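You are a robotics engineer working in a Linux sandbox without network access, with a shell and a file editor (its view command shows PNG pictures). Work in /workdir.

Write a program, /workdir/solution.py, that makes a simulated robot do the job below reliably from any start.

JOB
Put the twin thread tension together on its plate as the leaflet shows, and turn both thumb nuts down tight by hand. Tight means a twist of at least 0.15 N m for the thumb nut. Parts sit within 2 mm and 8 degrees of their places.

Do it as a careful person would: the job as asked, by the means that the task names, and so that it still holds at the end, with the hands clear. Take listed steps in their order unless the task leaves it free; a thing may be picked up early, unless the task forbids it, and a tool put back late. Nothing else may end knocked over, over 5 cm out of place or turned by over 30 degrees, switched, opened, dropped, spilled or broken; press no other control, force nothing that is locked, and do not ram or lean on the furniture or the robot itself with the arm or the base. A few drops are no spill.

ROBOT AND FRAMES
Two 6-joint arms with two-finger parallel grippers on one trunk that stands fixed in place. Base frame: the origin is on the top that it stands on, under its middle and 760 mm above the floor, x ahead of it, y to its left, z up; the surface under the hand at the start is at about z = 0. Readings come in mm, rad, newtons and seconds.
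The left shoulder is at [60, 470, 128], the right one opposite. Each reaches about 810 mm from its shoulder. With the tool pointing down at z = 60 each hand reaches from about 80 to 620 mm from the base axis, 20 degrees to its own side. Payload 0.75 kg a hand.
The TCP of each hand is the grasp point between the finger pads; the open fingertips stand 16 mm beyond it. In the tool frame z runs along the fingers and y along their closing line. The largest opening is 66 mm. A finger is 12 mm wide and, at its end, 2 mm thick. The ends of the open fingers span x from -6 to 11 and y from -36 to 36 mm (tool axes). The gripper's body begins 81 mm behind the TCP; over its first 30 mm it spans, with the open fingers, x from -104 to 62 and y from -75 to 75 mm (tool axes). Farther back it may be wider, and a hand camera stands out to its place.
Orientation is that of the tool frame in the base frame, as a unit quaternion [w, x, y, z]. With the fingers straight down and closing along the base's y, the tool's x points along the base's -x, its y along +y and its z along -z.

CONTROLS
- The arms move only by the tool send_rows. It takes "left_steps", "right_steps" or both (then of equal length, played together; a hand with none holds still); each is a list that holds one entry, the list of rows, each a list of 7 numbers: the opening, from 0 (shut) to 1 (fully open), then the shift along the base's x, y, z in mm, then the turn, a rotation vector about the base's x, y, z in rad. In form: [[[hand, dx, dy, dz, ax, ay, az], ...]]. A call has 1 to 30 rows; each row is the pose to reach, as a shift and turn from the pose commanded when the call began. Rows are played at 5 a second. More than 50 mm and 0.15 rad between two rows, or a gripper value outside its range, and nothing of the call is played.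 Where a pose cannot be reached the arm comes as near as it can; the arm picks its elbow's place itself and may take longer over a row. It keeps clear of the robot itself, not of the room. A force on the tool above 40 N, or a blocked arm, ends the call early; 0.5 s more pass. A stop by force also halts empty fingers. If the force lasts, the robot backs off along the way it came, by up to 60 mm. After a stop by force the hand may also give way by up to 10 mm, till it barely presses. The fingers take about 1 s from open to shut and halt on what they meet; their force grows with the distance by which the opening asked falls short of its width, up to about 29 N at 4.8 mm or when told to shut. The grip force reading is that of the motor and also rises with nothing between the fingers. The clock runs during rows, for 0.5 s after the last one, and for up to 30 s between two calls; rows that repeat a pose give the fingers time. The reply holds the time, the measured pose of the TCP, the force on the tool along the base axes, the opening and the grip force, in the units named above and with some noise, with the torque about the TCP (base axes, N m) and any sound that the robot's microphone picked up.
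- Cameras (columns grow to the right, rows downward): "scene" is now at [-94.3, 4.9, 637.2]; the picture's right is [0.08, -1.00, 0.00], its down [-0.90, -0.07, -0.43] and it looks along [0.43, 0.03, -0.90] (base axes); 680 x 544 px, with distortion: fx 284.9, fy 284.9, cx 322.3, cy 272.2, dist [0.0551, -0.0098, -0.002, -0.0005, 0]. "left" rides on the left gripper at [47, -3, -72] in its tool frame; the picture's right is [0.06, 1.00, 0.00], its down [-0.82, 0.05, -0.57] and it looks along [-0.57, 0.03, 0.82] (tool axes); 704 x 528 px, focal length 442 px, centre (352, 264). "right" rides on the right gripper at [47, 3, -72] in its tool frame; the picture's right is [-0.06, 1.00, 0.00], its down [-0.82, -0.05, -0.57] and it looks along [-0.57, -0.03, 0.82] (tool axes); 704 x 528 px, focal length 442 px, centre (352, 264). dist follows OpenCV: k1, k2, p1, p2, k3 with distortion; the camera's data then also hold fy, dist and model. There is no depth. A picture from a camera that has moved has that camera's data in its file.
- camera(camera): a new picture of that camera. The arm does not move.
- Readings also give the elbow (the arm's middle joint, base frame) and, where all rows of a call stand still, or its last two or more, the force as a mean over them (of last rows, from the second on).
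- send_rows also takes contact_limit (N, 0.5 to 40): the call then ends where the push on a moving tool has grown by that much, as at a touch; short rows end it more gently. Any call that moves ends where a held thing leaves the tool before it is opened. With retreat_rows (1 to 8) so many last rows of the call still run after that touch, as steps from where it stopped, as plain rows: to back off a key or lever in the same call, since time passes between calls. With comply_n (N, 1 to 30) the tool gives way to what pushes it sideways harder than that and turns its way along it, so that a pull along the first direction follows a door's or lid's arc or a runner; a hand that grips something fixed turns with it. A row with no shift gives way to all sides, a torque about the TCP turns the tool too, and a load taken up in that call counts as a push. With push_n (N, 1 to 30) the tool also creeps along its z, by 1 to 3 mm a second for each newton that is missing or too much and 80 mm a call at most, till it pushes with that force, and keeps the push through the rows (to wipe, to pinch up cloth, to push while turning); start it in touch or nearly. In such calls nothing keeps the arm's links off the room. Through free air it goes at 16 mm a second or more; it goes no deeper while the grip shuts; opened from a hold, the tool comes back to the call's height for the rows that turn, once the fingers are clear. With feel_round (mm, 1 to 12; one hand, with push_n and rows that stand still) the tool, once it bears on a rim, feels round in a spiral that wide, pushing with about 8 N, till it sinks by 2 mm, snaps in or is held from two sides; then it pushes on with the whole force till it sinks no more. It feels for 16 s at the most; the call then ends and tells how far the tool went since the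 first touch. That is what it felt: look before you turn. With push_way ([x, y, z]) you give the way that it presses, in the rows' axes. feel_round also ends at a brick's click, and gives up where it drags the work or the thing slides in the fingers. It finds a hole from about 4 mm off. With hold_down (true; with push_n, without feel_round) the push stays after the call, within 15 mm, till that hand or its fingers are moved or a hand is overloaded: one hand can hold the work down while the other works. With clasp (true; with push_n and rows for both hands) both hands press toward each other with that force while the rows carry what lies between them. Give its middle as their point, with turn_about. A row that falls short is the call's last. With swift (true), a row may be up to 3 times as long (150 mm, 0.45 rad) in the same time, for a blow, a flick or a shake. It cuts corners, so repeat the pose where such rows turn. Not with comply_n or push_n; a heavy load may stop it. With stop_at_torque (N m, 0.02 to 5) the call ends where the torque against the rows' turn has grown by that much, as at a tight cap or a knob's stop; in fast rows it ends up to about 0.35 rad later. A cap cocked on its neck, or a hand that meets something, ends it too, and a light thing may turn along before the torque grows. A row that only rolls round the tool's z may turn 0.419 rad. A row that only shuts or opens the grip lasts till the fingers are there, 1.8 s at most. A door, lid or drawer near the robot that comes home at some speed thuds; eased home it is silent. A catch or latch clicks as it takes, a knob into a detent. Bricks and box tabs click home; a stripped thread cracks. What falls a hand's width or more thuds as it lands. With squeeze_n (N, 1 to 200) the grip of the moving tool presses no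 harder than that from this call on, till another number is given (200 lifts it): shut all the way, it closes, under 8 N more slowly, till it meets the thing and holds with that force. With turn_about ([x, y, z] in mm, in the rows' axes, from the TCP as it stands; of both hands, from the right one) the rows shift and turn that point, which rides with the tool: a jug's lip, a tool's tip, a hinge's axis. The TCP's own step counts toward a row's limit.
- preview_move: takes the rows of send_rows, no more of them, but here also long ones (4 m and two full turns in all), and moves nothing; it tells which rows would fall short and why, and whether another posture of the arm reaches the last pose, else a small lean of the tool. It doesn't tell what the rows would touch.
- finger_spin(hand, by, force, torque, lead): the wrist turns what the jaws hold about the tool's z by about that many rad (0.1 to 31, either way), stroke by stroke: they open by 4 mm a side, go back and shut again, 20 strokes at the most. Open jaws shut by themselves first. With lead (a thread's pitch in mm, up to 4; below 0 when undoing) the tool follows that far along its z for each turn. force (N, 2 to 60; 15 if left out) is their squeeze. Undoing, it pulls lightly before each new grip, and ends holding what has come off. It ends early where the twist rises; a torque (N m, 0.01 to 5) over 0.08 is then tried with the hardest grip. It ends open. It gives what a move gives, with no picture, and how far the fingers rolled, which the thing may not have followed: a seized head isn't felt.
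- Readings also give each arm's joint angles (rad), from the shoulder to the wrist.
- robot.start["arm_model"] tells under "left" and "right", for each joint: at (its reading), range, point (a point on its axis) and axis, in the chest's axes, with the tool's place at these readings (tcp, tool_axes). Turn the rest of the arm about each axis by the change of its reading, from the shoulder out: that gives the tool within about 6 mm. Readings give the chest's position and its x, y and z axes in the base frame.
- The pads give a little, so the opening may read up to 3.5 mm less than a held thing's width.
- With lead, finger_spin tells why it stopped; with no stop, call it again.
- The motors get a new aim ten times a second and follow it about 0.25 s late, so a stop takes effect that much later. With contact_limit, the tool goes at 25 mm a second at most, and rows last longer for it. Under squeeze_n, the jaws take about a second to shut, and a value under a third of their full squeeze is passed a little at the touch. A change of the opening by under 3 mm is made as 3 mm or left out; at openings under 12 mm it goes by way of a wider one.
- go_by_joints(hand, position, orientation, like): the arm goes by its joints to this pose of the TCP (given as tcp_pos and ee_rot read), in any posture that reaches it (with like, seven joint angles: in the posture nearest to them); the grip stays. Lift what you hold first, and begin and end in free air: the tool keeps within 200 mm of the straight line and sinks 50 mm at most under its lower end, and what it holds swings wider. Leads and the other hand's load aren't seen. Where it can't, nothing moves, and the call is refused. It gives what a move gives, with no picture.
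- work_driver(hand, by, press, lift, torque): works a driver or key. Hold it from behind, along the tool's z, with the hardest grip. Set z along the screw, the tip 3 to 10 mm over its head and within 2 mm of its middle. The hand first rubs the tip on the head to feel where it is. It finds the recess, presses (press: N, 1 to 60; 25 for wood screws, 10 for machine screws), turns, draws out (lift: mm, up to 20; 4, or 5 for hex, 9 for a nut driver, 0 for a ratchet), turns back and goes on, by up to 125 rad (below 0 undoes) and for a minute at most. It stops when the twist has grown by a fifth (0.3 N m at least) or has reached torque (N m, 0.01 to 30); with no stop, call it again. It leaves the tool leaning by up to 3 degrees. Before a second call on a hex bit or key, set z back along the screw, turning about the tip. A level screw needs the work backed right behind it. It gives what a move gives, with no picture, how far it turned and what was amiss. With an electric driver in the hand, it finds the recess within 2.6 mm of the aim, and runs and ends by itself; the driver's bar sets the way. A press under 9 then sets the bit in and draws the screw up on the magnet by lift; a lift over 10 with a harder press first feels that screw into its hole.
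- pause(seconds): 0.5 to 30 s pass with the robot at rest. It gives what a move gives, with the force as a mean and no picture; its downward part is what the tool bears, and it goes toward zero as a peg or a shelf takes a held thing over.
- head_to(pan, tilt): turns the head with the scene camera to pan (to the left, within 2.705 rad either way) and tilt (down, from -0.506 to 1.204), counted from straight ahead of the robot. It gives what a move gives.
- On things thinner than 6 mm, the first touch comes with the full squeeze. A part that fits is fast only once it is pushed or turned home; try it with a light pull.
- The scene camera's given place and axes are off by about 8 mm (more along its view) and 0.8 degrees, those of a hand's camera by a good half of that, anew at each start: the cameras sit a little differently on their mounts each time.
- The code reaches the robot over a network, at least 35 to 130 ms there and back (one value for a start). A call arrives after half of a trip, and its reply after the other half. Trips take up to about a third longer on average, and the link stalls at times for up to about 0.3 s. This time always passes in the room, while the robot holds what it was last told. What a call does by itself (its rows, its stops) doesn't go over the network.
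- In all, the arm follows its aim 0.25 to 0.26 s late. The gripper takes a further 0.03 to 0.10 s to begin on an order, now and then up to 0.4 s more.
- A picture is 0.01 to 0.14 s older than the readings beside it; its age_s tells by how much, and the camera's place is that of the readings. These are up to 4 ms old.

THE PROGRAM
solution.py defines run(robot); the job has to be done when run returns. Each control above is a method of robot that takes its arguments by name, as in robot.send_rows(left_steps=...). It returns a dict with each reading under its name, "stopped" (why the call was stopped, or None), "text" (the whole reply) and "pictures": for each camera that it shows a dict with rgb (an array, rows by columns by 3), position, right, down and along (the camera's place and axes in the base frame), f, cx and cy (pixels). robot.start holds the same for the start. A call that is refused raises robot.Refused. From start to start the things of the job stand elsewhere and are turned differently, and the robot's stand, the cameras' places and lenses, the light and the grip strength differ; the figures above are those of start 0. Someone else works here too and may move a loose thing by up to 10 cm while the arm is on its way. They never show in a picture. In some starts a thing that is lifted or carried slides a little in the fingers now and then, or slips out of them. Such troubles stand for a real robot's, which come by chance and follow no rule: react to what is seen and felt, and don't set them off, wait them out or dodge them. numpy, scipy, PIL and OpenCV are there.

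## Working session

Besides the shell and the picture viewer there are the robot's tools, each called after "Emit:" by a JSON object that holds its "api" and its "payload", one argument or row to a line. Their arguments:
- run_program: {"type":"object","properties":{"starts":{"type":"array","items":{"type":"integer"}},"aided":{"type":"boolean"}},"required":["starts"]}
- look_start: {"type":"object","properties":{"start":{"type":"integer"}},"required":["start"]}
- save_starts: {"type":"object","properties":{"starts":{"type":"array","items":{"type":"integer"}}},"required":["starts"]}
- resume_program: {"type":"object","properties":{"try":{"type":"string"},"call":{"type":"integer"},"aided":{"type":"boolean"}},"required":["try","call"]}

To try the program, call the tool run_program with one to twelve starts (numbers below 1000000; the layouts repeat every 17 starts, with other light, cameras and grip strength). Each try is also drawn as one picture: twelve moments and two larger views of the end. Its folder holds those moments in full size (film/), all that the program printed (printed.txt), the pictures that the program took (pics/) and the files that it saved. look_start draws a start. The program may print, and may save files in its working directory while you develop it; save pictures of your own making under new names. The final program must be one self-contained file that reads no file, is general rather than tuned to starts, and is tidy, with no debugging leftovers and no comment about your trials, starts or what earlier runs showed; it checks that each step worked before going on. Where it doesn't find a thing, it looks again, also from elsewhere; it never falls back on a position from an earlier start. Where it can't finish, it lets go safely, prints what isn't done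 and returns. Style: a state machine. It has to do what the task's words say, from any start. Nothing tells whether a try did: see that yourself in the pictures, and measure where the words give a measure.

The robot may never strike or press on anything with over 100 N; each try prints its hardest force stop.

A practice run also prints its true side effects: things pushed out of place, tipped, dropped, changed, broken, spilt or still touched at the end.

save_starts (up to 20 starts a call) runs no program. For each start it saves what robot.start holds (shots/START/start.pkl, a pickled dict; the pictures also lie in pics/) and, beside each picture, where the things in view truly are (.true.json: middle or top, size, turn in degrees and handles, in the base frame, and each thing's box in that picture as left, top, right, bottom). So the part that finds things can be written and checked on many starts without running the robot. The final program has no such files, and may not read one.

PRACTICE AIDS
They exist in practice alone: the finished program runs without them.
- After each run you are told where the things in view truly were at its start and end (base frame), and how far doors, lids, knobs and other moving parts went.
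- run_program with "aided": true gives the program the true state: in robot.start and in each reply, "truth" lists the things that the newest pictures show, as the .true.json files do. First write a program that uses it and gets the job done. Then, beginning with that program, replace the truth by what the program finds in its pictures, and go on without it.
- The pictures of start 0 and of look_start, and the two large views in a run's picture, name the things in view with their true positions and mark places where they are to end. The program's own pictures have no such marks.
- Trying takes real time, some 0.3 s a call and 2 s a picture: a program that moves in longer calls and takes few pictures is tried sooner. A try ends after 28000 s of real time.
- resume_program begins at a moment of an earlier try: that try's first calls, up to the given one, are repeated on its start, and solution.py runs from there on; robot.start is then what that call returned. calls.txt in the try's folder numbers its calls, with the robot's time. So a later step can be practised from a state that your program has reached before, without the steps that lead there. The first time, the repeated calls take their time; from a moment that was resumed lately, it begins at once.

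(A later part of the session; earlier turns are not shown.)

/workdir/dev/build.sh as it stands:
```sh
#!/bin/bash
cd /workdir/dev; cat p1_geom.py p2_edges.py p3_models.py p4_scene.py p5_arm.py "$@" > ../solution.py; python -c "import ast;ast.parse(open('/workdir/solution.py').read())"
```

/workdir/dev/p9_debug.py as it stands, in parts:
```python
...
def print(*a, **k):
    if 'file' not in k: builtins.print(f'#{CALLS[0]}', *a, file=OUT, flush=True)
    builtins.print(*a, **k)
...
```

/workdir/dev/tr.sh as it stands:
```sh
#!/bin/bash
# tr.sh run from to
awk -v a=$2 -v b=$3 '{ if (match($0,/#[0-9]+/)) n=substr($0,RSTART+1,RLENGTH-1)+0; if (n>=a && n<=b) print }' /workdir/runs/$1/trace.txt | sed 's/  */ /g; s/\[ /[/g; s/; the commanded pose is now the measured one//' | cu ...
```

```bash
cd /workdir; cat dev/p4_scene.py dev/p5_arm.py dev/p9_debug.py dev/x3.py; dev/tr.sh 021_start8 274 299
```

```text
# ---------------------------------------------------------------- the table from the scene camera

class TopView:
    """The scene picture laid flat on the table, its colours taken relative to the table's."""
    CELL, FAR, NEAR, WIDE, LEVEL = 2.0, 480, -76, 600, 10

    def __init__(self, picture):
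        xs, ys = np.meshgrid(np.arange(self.FAR, self.NEAR, -self.CELL),
                             np.arange(self.WIDE, -self.WIDE, -self.CELL), indexing='ij')
        self.places = np.dstack([xs, ys, np.full_like(xs, self.LEVEL)])
        self.eye = np.array(picture['position'], float)
        axes = np.array([picture['right'], picture['down'], picture['along']])
        lens = np.array([[picture['f'], 0, picture['cx'] - 0.5],
                         [0, picture.get('fy', picture['f']), picture['cy'] - 0.5], [0, 0, 1]])
        pixels = cv2.projectPoints((self.places - self.eye).reshape(-1, 3) @ axes.T, np.zeros(3),
                                   np.zeros(3), lens, np.array(picture.get('dist', np.zeros(5))))[0]
        flat = cv2.remap(picture['rgb'], pixels.reshape(xs.shape + (2,)).astype(np.float32), None,
                         cv2.INTER_LINEAR).astype(np.float32)
        table = np.median(flat[(np.abs(xs - 200) < 140) & (np.abs(ys) < 320)], axis=0)
        self.shade = cv2.GaussianBlur(flat, (0, 0), 1) / table + 0.03
        red, green, blue = self.shade.transpose(2, 0, 1)
        self.warm = (red - blue) / (red + blue)
        self.green = (green - red) / (green + red)
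        self.blue = (blue - green) / (blue + green)

    def place(self, u, v):
        return np.array([self.FAR - v * self.CELL, self.WIDE - u * self.CELL, 0])

    def matches(self, layer, shape, yaws, least):
        """The poses at which a shape, given as a test of (x, y), stands out in the layer, best first."""
        v, u = np.mgrid[-48:49, -56:57] * -self.CELL
        layer, scores = cv2.GaussianBlur(layer.astype(np.float32), (0, 0), 2), []
        for yaw in yaws:
            inside = shape(u * math.sin(yaw) + v * math.cos(yaw), u * math.cos(yaw) - v * math.sin(yaw))
            kernel = inside / inside.sum() - ~inside / (~inside).sum()
            scores.append(cv2.filter2D(layer, -1, kernel.astype(np.float32)))
        best = np.argmax(scores, axis=0)
        return [frame(self.place(u, v), turn(Z * yaws[best[v, u]]))
                for v, u in peaks(np.max(scores, axis=0), 61, least)]

    def plates(self):
        """The plate is known by the green foot that shows around its cream top."""
        def foot(x, y):
            return (np.abs(x) < 41) & (np.abs(y) < 95) & ~((x > -16) & (np.abs(y) < 80))

        green = np.clip(self.green / 0.12, 0, 1) * (self.shade[..., 0] > 0.2)
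        return self.matches(green, foot, np.arange(-20, 21) * 0.025, 0.25)

    def boards(self):
        """The peg boards are known as squares of wood."""
        return self.matches(self.warm > 0.16, lambda x, y: np.maximum(np.abs(x), np.abs(y)) < 63,
                            np.arange(-31, 32) * 0.025, 0.55)

    def spots(self, layer, radius, least):
        """Where a round patch of this radius stands out in the layer, best first."""
        reach = np.hypot(*np.mgrid[-16:17, -16:17]) * self.CELL
        core, ring = reach < 0.8 * radius, np.abs(reach - radius - 9) < 3
        kernel = (core / core.sum() - ring / ring.sum()).astype(np.float32)
        score = cv2.filter2D(layer.astype(np.float32), -1, kernel)
        return [self.place(u, v) for v, u in peaks(score, 13, least)]

    def changes(self, earlier):
        return self.spots(np.clip(np.abs(self.shade - earlier.shade).max(axis=2) * 3, 0, 1), 14, 0.12)

    def nuts(self):
        dark = np.clip((0.82 - self.shade[..., 0]) * 4, 0, 1) * (self.shade[..., 2] > 0.27)
        return self.spots(np.clip(self.blue / 0.1, 0, 1) * dark, 14, 0.4)

    def free_place(self, near):
        """The nearest place with bare table all around it."""
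        window = np.ones((45, 45))
        even = cv2.morphologyEx(self.shade, cv2.MORPH_GRADIENT, window).max(axis=2) < 0.2
        distance = np.linalg.norm(self.places - near, axis=2) + 1000 * ~(even & (self.shade[..., 1] > 0.6))
        return self.place(*np.unravel_index(distance.argmin(), distance.shape)[::-1])


# ---------------------------------------------------------------- the arms

JOINTS = [0, 1, 3, 4, 5, 6]
BASE, SHOULDER, ELBOW, FOREARM, WRIST, ROLL = range(6)
SAFE_HEIGHT = 132


class Trouble(Exception):
    """A step did not come off."""


def fingers_down(position, yaw=0.0, point=(0, 0, 0), lean=0.0):
    """The tool pose that points down and has this point of the tool at position."""
    axes = turn(Z * yaw) @ np.diag([-1.0, 1, -1]) @ turn(Y * lean)
    return frame(position - axes @ point, axes)


def lifted(pose, height):
    return frame(Z * height) @ pose


def raised(pose):
    """The pose, lifted as far as it takes to clear the things on the table."""
    return lifted(pose, max(SAFE_HEIGHT - pose[2, 3], 0))


class Chain:
    """The kinematics of an arm, from the robot's own model of it."""

    def __init__(self, model, chest):
        self.at = np.array(model['at'])[JOINTS]
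        self.points = np.array(model['point'])[JOINTS] + chest
        self.axes = unit(np.array(model['axis'])[JOINTS])
        self.tool = frame(model['tcp'] + chest, turn(turn_of(np.transpose(model['tool_axes']))))
        self.roll_sign = np.sign(self.axes[ROLL] @ self.tool[:3, 2])
        self.points[ROLL], self.axes[ROLL] = self.tool[:3, 3], self.roll_sign * self.tool[:3, 2]
        self.shoulder = self.points[SHOULDER]
        self.wrist = carry(inverse(self.tool), self.points[WRIST])
        self.length = np.linalg.norm(np.diff(self.points[[SHOULDER, ELBOW, WRIST]], axis=0), axis=1).sum()

    def pose(self, angles, point=(0, 0, 0)):
        """The tool's pose, and how a point of it shifts and turns with each joint."""
        moved, pivots, axes = np.eye(4), [], []
        for pivot, axis, angle in zip(self.points, self.axes, angles - self.at):
            pivots.append(carry(moved, pivot))
            axes.append(moved[:3, :3] @ axis)
            moved = moved @ swing(turn(axis * angle), pivot)
        pose = moved @ self.tool
        return pose, np.hstack([np.cross(axes, carry(pose, point) - pivots), axes]).T

    def leaned(self, pose):
        """The pose, leaned outward about the TCP as far as the arm needs to reach it."""
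        axis = unit(np.cross(pose[:3, 3] - self.shoulder, Z))
        for _ in range(50):
            if np.linalg.norm(carry(pose, self.wrist) - self.shoulder) < self.length - 12:
                return pose
            pose = swing(turn(0.01 * axis), pose[:3, 3]) @ pose
        raise Trouble('a place is out of reach')

    def solve(self, goal, angles):
        """The joint angles for a pose, in the posture nearest to the given angles."""
        for _ in range(30):
            pose, slopes = self.pose(angles)
            miss = np.concatenate([goal[:3, 3] - pose[:3, 3], turn_of(goal[:3, :3] @ pose[:3, :3].T)])
            step = np.linalg.lstsq(slopes, miss, rcond=1e-5)[0]
            angles = angles + step / max(1, np.abs(step).max() / 0.4)
            if np.abs(step).max() < 1e-5:
                break
        return angles

    def slack(self, angles):
        """How far each joint's aim leads it while it turns down and up, by sag and friction."""
        reach = np.linalg.norm((self.pose(angles)[0][:3, 3] - self.shoulder)[:2])
        return (np.array([-3, -3 - 0.082 * reach, -9 - 0.02 * reach, -3, -4, -4]) / 1000,
                np.array([3, 7 - 0.021 * reach, 3 - 0.008 * reach, 3, 5, 4]) / 1000)


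class Arm:
    """One arm with its camera. Poses are in the base frame as this arm's camera has taught it."""

    def __init__(self, robot, name, side):
        self.robot, self.name, self.side = robot, name, side
        self.chain = Chain(robot.start['arm_model'][name], np.array(robot.start['chest position']))
        self.bias = np.zeros(6)
        self.doubt = np.diag(np.array([0, 0.015, 0.02, 0.035, 0.035, 0]) ** 2)
        self.opening = FULL_OPENING
        self.note(robot.start)
        self.mount = inverse(self.pose) @ camera_pose(robot.start['pictures'][name])
        self.aim = self.taught_at = self.angles

    def note(self, reply):
        read = frame(reply[self.name + '_tcp_pos'],
                     Rotation.from_quat(np.roll(reply[self.name + '_ee_rot'], -1)).as_matrix())
        self.angles = self.chain.solve(read, np.array(reply[self.name + '_joint angles'])[JOINTS])
        self.width = reply[self.name + '_gripper_width']
        self.force = np.array(reply[self.name + '_wrist_force'])
        self.twist = -read[:3, 2] @ reply[self.name + '_wrist_torque']
        self.reply = reply

    @property
    def pose(self):
        return self.chain.pose(self.angles + self.bias)[0]

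    # -- moving

    def anchor(self):
        """Sends the arm to where it stands, so that its commanded pose is known exactly."""
        self.aim = self.angles
        pose = self.chain.pose(self.aim)[0]
        self.note(self.robot.go_by_joints(
            hand=self.name, position=pose[:3, 3].tolist(), like=self.reply[self.name + '_joint angles'],
            orientation=np.roll(Rotation.from_matrix(pose[:3, :3]).as_quat(), 1).tolist()))

    def rows(self, aims):
        start = self.chain.pose(self.aim)[0]
        rows = [[self.opening / FULL_OPENING, *(pose[:3, 3] - start[:3, 3]),
                 *turn_of(pose[:3, :3] @ start[:3, :3].T)]
                for pose, _ in map(self.chain.pose, aims)]
        return {self.name + '_steps': [np.array(rows).tolist()]}

    def send(self, aims, rest=1, **options):
        """Commands these joint angles in turn."""
        aims = aims + aims[-1:] * rest
        for batch in (aims[k:k + 30] for k in range(0, len(aims), 30)):
            self.note(self.robot.send_rows(**self.rows(batch), **options))
            if self.reply['stopped'] or 'out of reach' in self.reply['text']:
                self.aim = self.angles
                raise Trouble(f'the {self.name} arm was stopped: {self.reply["stopped"] or "out of reach"}')
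            self.aim = batch[-1]

    def plan(self, goals, step):
        """The aims that take the tool along straight lines through these poses."""
        here, path = self.pose, [self.angles]
        for goal in map(self.chain.leaned, goals):
            shift, twist = goal[:3, 3] - here[:3, 3], turn_of(goal[:3, :3] @ here[:3, :3].T)
            count = 1 + int(max(np.linalg.norm(shift), np.linalg.norm(twist) * 280) / step)
            for share in np.arange(1, count + 1) / count:
                between = frame(here[:3, 3] + share * shift, turn(share * twist) @ here[:3, :3])
                path.append(self.chain.solve(between, path[-1] + self.bias) - self.bias)
            here = goal
        lead, aims = self.aim - self.angles, []
        for angles, ahead in zip(path, path[1:] + path[-1:]):
            lead = np.clip(lead + 10 * (ahead - angles), *self.chain.slack(angles))
            aims.append(angles + lead)
        return aims

    def move(self, *goals, step=25):
        self.send(self.plan(goals, step))

    def hop(self, goal):
        self.move(raised(self.pose), raised(goal), goal)

    def can_move(self, *goals):
        try:
            return 'fall short' not in self.robot.preview_move(**self.rows(self.plan(goals, 15)[-30:]))['text']
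        except Trouble:
            return False

    def nudge(self, joints, axes, shift, point):
        """Shifts a point of the tool along some base axes, using as many joints and no others."""
        slopes = self.chain.pose(self.angles + self.bias, point)[1]
        step = np.zeros(6)
        step[joints] = np.linalg.solve(slopes[np.ix_(axes, joints)], shift)
        low, high = self.chain.slack(self.angles)
        margin = 0.008 + 0.4 * (high - low)
        lead = np.clip(self.aim - self.angles, low - margin, high + margin)
        taut = np.clip(lead + 10 * step, np.minimum(low, lead), np.maximum(high, lead))
        self.send([self.angles + taut, self.angles + taut + step])

    def ease(self, weight):
        """Takes the strain off the joints, leaving the shoulder a weight from -1 (light) to 1."""
        low, high = self.chain.slack(self.angles)
        self.send([self.angles + (low + high + weight * np.eye(6)[SHOULDER] * (high - low)) / 2], rest=0)

    def settle(self, goal, point, across, below, above, tries=16):
        """Brings a point of the tool to its place at goal, within these distances (mm)."""
        goal = self.chain.leaned(goal)
        for _ in range(tries):
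            miss = carry(goal, point) - carry(self.pose, point)
            aside = np.linalg.norm(miss[:2])
            if aside > 4 or abs(miss[2]) > 7 or np.linalg.norm(np.cross(goal[:3, 2], self.pose[:3, 2])) > 0.03:
                self.move(goal, step=8)
            elif not -above < miss[2] < below:
                self.nudge([SHOULDER], [2], miss[2:], point)
            elif aside > across:
                self.nudge([BASE, WRIST], [0, 1], miss[:2], point)
            else:
                return

    def roll(self, by, step=0.4, **options):
        """Turns the hand about its own axis, clockwise as seen from behind it."""
        count = 1 + int(abs(by) / step)
        way = np.eye(6)[ROLL] * self.chain.roll_sign * by / count
        self.send([self.aim + way * (k + 1) for k in range(count)], rest=2, **options)

    def set_fingers(self, opening, **options):
        self.opening = opening
        self.send([self.aim], rest=4, **options)

    def let_go(self, opening):
        """Stops pressing on anything, then opens."""
        self.ease(0)
        self.set_fingers(opening)

    # -- seeing

    def picture(self):
        return self.robot.camera(camera=self.name)['pictures'][self.name]

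    def calibrate(self):
        """Finds how the camera sits on the hand from the edges of the open fingers."""
        shot = Shot(self.picture(), self.mount)
        fit = shot.fit(lambda eye: fingers_outline(self.width), np.eye(4), (6, 6, 0.03), reach=70)
        if fit.share < 0.7:
            raise Trouble(f'the {self.name} camera does not show its fingers')
        self.mount = inverse(fit.pose) @ self.mount

    def look(self):
        shot = Shot(self.picture(), self.pose @ self.mount)
        for side in (1, -1):
            shot.block(carry(self.pose, np.vstack([finger_corners(self.width, side, rise) for rise in (0, 70)])))
        return shot

    def learn(self, level):
        """Corrects the joints' offsets by the measured pose of a thing that stands on the table."""
        seen = inverse(self.pose) @ level
        self.doubt = self.doubt + np.diag([0, 1, 1, 1, 1, 0]) * 1e-4 * np.sum((self.angles - self.taught_at) ** 2)
        slopes = self.chain.pose(self.angles + self.bias, seen[:3, 3])[1][2:5]
        miss = np.array([-level[2, 3], *turn_of(turn_onto(level[:3, 2], Z))[:2]])
        noise = np.diag([1.5, 0.006, 0.006]) ** 2
        gain = self.doubt @ slopes.T @ np.linalg.inv(slopes @ self.doubt @ slopes.T + noise)
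        self.bias, self.doubt = self.bias + gain @ miss, self.doubt - gain @ slopes @ self.doubt
        self.taught_at = self.angles
        return self.pose @ seen


import pickle, json, sys, time
np.set_printoptions(precision=2, suppress=True, linewidth=220)
LOG = dict(moves=[], fits=[], shots=[], states=[], scenes=[])
CALLS = [0]
TAG = ['']
OUT = open('trace.txt', 'w')
def trace(*a): print(*a, file=OUT, flush=True)
import builtins
def print(*a, **k):
    if 'file' not in k: builtins.print(f'#{CALLS[0]}', *a, file=OUT, flush=True)
    builtins.print(*a, **k)
class Spy:
    def __init__(s, r): s.r = r; s.start = r.start; s.Refused = r.Refused; s.truth = None
    def __getattr__(s, n):
        f = getattr(s.r, n)
        def g(**k):
            CALLS[0] += 1
            out = f(**k)
            if out.get('truth'): s.truth = out['truth']
            extra = [l for l in out['text'].split('\n') if l and not l.startswith(('left_', 'right_', 'chest', 'head', 'clock')) and 'joints allow' not in l and not l.startswith('stops so far')]
            if n == 'camera' and k['camera'] == 'scene': LOG['scenes'].append(dict(call=CALLS[0], truth=out.get('truth'), **{a: b for a, b in out['pictures']['scene'].items() if a != 'rgb'})); trace(f'   #{CALLS[0]} scene')
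            elif n not in ('send_rows', 'camera', 'preview_move', 'head_to'): trace(f'   #{CALLS[0]} {n}', ' | '.join(extra)[:200])
            elif n == 'send_rows' and extra : trace(f'   #{CALLS[0]} !!', ' | '.join(extra)[:500])
            return out
        return g
_send = Arm.send
def send(self, aims, rest=1, **o):
    q0, a0 = self.angles, self.aim
    who = sys._getframe(1).f_code.co_name
    try: _send(self, aims, rest, **o)
    finally:
        LOG['moves'].append(dict(call=CALLS[0], arm=self.name, who=who, q0=q0, a0=a0, aims=np.array(aims[-3:]), want=getattr(self, 'want', None), got=self.angles, n=len(aims), force=self.force, tag=TAG[0], tcp=self.chain.pose(self.angles)[0][:3, 3], clock=self.reply['clock']))
        e = self.pose[:3, 3] - self.want[:3, 3] if who == 'move' and self.want is not None else ''
        trace(f'   #{CALLS[0]} {self.name[0]} {who[:5]} n={len(aims)} daim', np.round((aims[-1] - a0) * 1000).astype(int), 'dq', np.round((self.angles - q0) * 1000).astype(int), 'lead', np.round((self.aim - self.angles) * 1000).astype(int), 'at', np.round(self.pose[:3, 3], 1), 'F', self.force, 'w', self.width, 'err', e)
Arm.send = send
_plan = Arm.plan
def plan(self, goals, step):
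    self.want = goals[-1] if goals else None
    return _plan(self, goals, step)
Arm.plan = plan
_picture = Arm.picture
LAST = {}
def picture(self):
    p = _picture(self); LAST.update(call=CALLS[0], arm=self.name)
    LOG['shots'].append(dict(call=CALLS[0], arm=self.name, pose=self.pose, mount=self.mount, width=self.width, read=camera_pose(p), f=p['f'], angles=self.angles, bias=self.bias, truth=self.robot.truth))
    return p
Arm.picture = picture
_fit = Shot.fit
def fit(shot, outline, expected, *a, **k):
    fit = _fit(shot, outline, expected, *a, **k); pose, share, count = fit; count = int(count)
    name = getattr(outline, '__name__', None) or outline.func.__name__ + ''.join(' ' + x.name for x in outline.args if hasattr(x, 'name'))
    many = name.startswith('part_outline') or TAG[0].endswith('search')
    if share > (0.62 if many else -1) and not TAG[0].endswith('search'): trace(f'   #{LAST["call"]} fit {name} {share:.2f}/{count} at', pose[:3, 3], 'moved', pose[:3, 3] - expected[:3, 3], 'tilt', pose[:2, 2] * 57.3, round(math.degrees(tilt(pose))))
    pts, px, n, t = shot.lay(outline, pose)
    state = np.zeros(len(px), int)
    if len(px):
        off, st = shot.steps(px, n, t, 2.5); state = np.where(shot.clear(px), np.where((np.abs(off) < 1.2) & (st > 5), 1, 2), 0)
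    LOG['fits'].append(dict(call=LAST['call'], arm=LAST['arm'], T=inverse(shot.camera) @ pose, px=px.astype(np.float32), state=state, share=share, count=count, expected=inverse(shot.camera) @ expected, tag=TAG[0], name=name))
    return fit
Shot.fit = fit
_recognise = Job.recognise
def recognise(self, place):
    p = _recognise(self, place); trace(f'   #{CALLS[0]} RECOGNISE near', place, None if p is None else (p[:3, 3], p[:3, 2]))
    LOG.setdefault('found', []).append(dict(call=LAST['call'], kind=self.kind.name, place=place, pose=p, eye=self.view.eye, stations=plain(self.stations), side=self.station.side))
    return p
Job.recognise = recognise
_reach_for = Job.reach_for
def reach_for(self, place, *a, **k):
    p = _reach_for(self, place, *a, **k); trace(f'   #{CALLS[0]} REACH', place, 'yaw %.2f lean %.2f' % (math.atan2(-p[0, 1], p[1, 1]), math.asin(p[2, 0])))
    return p
Job.reach_for = reach_for
_compare = Job.compare
def compare(self, *a, **k):
    p = _compare(self, *a, **k); trace(f'   #{CALLS[0]} OFFSET', p[:3, 3], 'tilt', p[:2, 2] * 57.3, 'grip', self.grip[:3, 3], self.grip[:2, 2] * 57.3); return p
Job.compare = compare
def plain(v):
    if isinstance(v, (Station, Arm, Chain)): return ('obj', type(v).__name__, {k: plain(x) for k, x in vars(v).items() if k not in ('robot', 'reply')})
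    if isinstance(v, Kind): return ('kind', v.name)
    if hasattr(v, '_fields'): return ('named', type(v).__name__, [plain(x) for x in v])
    if isinstance(v, np.ndarray): return ('arr', v.tolist())
    if isinstance(v, list): return [plain(x) for x in v]
    if isinstance(v, tuple): return ('tup', [plain(x) for x in v])
    if isinstance(v, (np.floating, np.integer, np.bool_)): return v.item()
    if isinstance(v, (int, float, str, bool)) or v is None: return v
    return None
def spy_state(name):
    f = getattr(Job, name)
    def g(self):
        TAG[0] = f'{self.station.name} {self.kind.name} {name}'
        trace(f'== #{CALLS[0]} {TAG[0]} t={self.arm.reply.get("clock")}')
        LOG['states'].append(dict(call=CALLS[0], name=name, stations=plain(self.stations), left=len(self.steps), rest={k: plain(v) for k, v in vars(self).items() if k not in ('robot', 'stations', 'steps', 'station', 'arm')}))
        return f(self)
    g.__name__ = name
    setattr(Job, name, g)
for name in 'prepare park survey find_plate find_boards read_board search take bring thread lower check advance start_nut run_down tighten retreat set_down'.split():
    if hasattr(Job, name): spy_state(name)
_run = run
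def run(robot):
    t0 = time.process_time()
    try: _run(Spy(robot))
    finally:
        import gzip
        pickle.dump(LOG, gzip.open('log.pkl.gz', 'wb'))
        print('cpu', round(time.process_time() - t0), 'calls', CALLS[0])

import random
RNG = random.Random()
DROPPED = {}
DROP_KINDS = {PAD: 0.5, DISC: 0.3, SPRING: 1, NUT: 0.8}
_init3 = Job.__init__
def init3(self, robot):
    _init3(self, robot); RNG.seed(int(abs(robot.start['right_tcp_pos'][1] * 977 + robot.start['left_tcp_pos'][0] * 313)))
Job.__init__ = init3
_bring = Job.bring
def bring(self):
    arm, key = self.arm, len(self.steps)
    if key in DROPPED or DROPPED.setdefault(key, RNG.random()) > DROP_KINDS[self.kind]: return _bring(self)
    mode = RNG.choice([0, 0, 1, 1, 1, 2]); over = self.over_stud(28)
    if mode:
        aims = arm.plan([raised(arm.pose), raised(over), over], 25)[:25]
        k = RNG.randrange(1, len(aims) - 1) if mode == 1 else len(aims) - 1
        rows = arm.rows(aims[:k + 1] + [aims[min(k + 1, len(aims) - 1)]] * 4); arm.opening = arm.width + 6
        for r in rows[arm.name + '_steps'][0][k:]: r[0] = arm.opening / FULL_OPENING
        arm.note(self.robot.send_rows(**rows)); arm.aim = arm.angles
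    else: arm.set_fingers(arm.width + 5)
    arm.set_fingers(0)
    raise Trouble(f'DROP mode {mode} at {np.round(arm.pose[:3, 3])}')
Job.bring = bring
_survey3 = Job.survey
SEEN = [None]
def survey3(self):
    out = _survey3(self); T = [t for t in self.robot.truth or [] if t['name'] == self.kind.name]
    if self.troubles and SEEN[0]:
        trace('TRUTH', [(t['centre'], t['yaw'], t['tilt']) for t in T if min(np.linalg.norm(np.subtract(t['centre'], b['centre'])) for b in SEEN[0]) > 2])
    else: SEEN[0] = T
    return out
Job.survey = survey3
def start_nut(self):
    self.arm.let_go(44); self.arm.move(raised(self.arm.pose), step=12); self.station.stack.append((NUT, self.station.tip - 3 * Z)); self.steps.pop(0)
    if self.steps: self.begin_step()
    return self.park
Job.start_nut = start_nut
_park3 = Job.park
def park3(self):
    out = _park3(self)
    if out is None and self.steps:
        print('FAILED', self.station.name, self.kind.name); self.steps.pop(0)
        if self.steps: self.begin_step(); return self.survey
    return out
Job.park = park3
Job.MISSES = 2
 #274 REACH [302.83 56.33 13.51] yaw 0.01 lean 0.20
 #275 l move n=14 daim [-102 264 -126 173 -14 605] dq [-96 256 -124 172 -18 605] lead [-3 -4 -2 2 -3 -5] at [307.9 56.3 63.8] F [1.6 -3. 4.8] w 39.9 err [-0.28 -0.05 -0.83]
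 #276 fit outline 0.65/50 at [300.26 53.86 7.74] moved [-0.66 -2.46 -6.37] tilt [53.13 -0.17] 112
 #277 l move n=7 daim [10 60 50 5 -109 -15] dq [7 54 49 7 -111 -17] lead [0 2 -1 -1 -1 -3] at [306.4 52. 22.7] F [1.4 -1.4 9.5] w 39.9 err [-1.07 -1.91 2.62]
 #278 l nudge n=2 daim [-8 0 0 0 12 0] dq [-1 2 2 -1 8 -2] lead [-6 0 -3 1 3 -1] at [305.7 54.4 21.2] F [-3.2 1.8 3.3] w 39.9 err 
 #279 fit outline 0.79/62 at [300.01 53.2 7.48] moved [-0.25 -0.66 -0.25] tilt [55.05 1.46] 106
 #280 l nudge n=2 daim [0 11 0 0 0 0] dq [-2 12 2 1 0 -2] lead [-4 -1 -5 0 3 1] at [305.4 56.4 15.2] F [-5.2 4.5 4.7] w 39.9 err 
 #281 l nudge n=2 daim [8 0 0 0 -26 0] dq [1 0 -1 -1 -1 5] lead [3 -1 -5 1 -21 -4] at [305.4 55.9 15.2] F [-3.8 7.8 13.5] w 40.8 err 
 #282 l nudge n=2 daim [0 0 0 0 -11 0] dq [1 -1 2 -1 -2 3] lead [3 1 -7 3 -29 -7] at [305.3 56. 15.3] F [-5.9 11.8 13.6] w 40.8 err 
 #283 l nudge n=2 daim [1 0 0 0 -3 0] dq [0 0 0 0 0 0] lead [3 1 -7 3 -32 -7] at [305.3 56. 15.3] F [-1.6 5.5 18.7] w 40.8 err 
 #284 l nudge n=2 daim [0 0 0 0 0 0] dq [1 -1 1 -1 -2 3] lead [3 2 -8 4 -30 -10] at [305.3 56. 15.3] F [-10.4 18.4 12.3] w 40.8 err 
 #285 l nudge n=2 daim [0 0 0 0 -2 0] dq [0 0 0 1 -1 -3] lead [4 1 -8 3 -31 -7] at [305.5 55.7 15.3] F [-1.7 6.7 17.9] w 40.2 err 
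 #286 l nudge n=2 daim [0 0 0 0 1 0] dq [0 0 0 0 0 0] lead [4 1 -8 3 -30 -7] at [305.5 55.7 15.3] F [-12.3 20.6 12.3] w 40.2 err 
 #287 l nudge n=2 daim [0 0 0 0 0 0] dq [0 0 -1 0 0 0] lead [4 1 -7 3 -30 -7] at [305.5 55.6 15.3] F [-8.8 17.5 12.7] w 40.2 err 
 #288 l nudge n=2 daim [0 0 0 0 1 0] dq [0 0 0 0 0 0] lead [4 1 -7 3 -30 -7] at [305.5 55.6 15.4] F [-13.1 20.9 11.5] w 39.9 err 
 #289 l nudge n=2 daim [0 0 0 0 0 0] dq [0 1 -1 0 0 -2] lead [4 1 -7 3 -30 -5] at [305.5 55.5 15.3] F [-8.9 18. 13.4] w 39.9 err 
 #290 l nudge n=2 daim [-1 0 0 0 1 0] dq [1 -1 1 -2 -2 1] lead [2 2 -8 5 -28 -6] at [305.5 55.5 15.3] F [-9.1 17.8 12.8] w 39.9 err 
 #291 l nudge n=2 daim [-1 0 0 0 -2 0] dq [-1 0 0 3 0 -2] lead [2 2 -8 2 -29 -4] at [305.6 55.5 15.3] F [-0.7 4. 18.8] w 39.9 err 
 #292 l nudge n=2 daim [0 0 0 0 0 0] dq [1 -1 1 -2 -2 1] lead [2 2 -10 3 -27 -5] at [305.6 55.5 15.3] F [-12.1 20.8 11.2] w 39.9 err 
 #293 l nudge n=2 daim [1 0 0 0 -2 0] dq [-1 1 -1 2 2 -1] lead [3 2 -8 2 -31 -4] at [305.6 55.5 15.3] F [-3.7 9. 16. ] w 39.9 err 
 #294 l nudge n=2 daim [0 0 0 0 2 0] dq [0 0 0 0 0 0] lead [3 2 -8 2 -29 -4] at [305.6 55.5 15.3] F [-12.4 21.1 11.6] w 39.9 err 
 #295 l nudge n=2 daim [0 0 0 0 0 0] dq [1 -1 1 -2 -2 1] lead [2 2 -10 3 -27 -5] at [305.6 55.5 15.3] F [-12.2 20.4 12.9] w 39.9 err 
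 #296 l set_f n=1 daim [0 0 0 0 0 0] dq [-2 1 -3 4 -20 -1] lead [5 2 -6 -1 -8 -4] at [308.7 51.6 15.3] F [-2. 5.8 9.6] w 21.0 err 
 #297 fit outline 0.86/53 at [303.06 51.71 6.54] moved [3.05 -1.49 -0.95] tilt [55.97 -0.03] 102
 #298 l move n=6 daim [-2 -72 -35 -4 62 17] dq [2 -24 -28 -8 49 14] lead [1 -46 -13 2 5 -1] at [309.4 50.7 35. ] F [-0.4 0.8 -5.9] w 21.0 err [0.68 -0.91 -0.4 ]
== #298 left tension spring bring t=456.3
== #298 left tension spring set_down t=456.3
 #299 REACH [133.11 198.06 10. ] yaw -1.01 lean -0.70
```

```bash
cd /workdir; dev/build.sh p7_job.py p9_debug.py x3.py && python -c "
import ast,sys
src=open('solution.py').read()
print(len(src.splitlines()))"; python -m pyflakes solution.py 2>/dev/null | head; ls runs | tail -12; cat dev/tr.sh
```

```text
1408
020_start36
020_start37
020_start38
020_start39
021_start0
021_start1
021_start3
021_start5
021_start6
021_start7
021_start8
021_start9
#!/bin/bash
# tr.sh run from to
awk -v a=$2 -v b=$3 '{ if (match($0,/#[0-9]+/)) n=substr($0,RSTART+1,RLENGTH-1)+0; if (n>=a && n<=b) print }' /workdir/runs/$1/trace.txt | sed 's/  */ /g; s/\[ /[/g; s/; the commanded pose is now the measured one//' | cut -c1-${4:-190}
```

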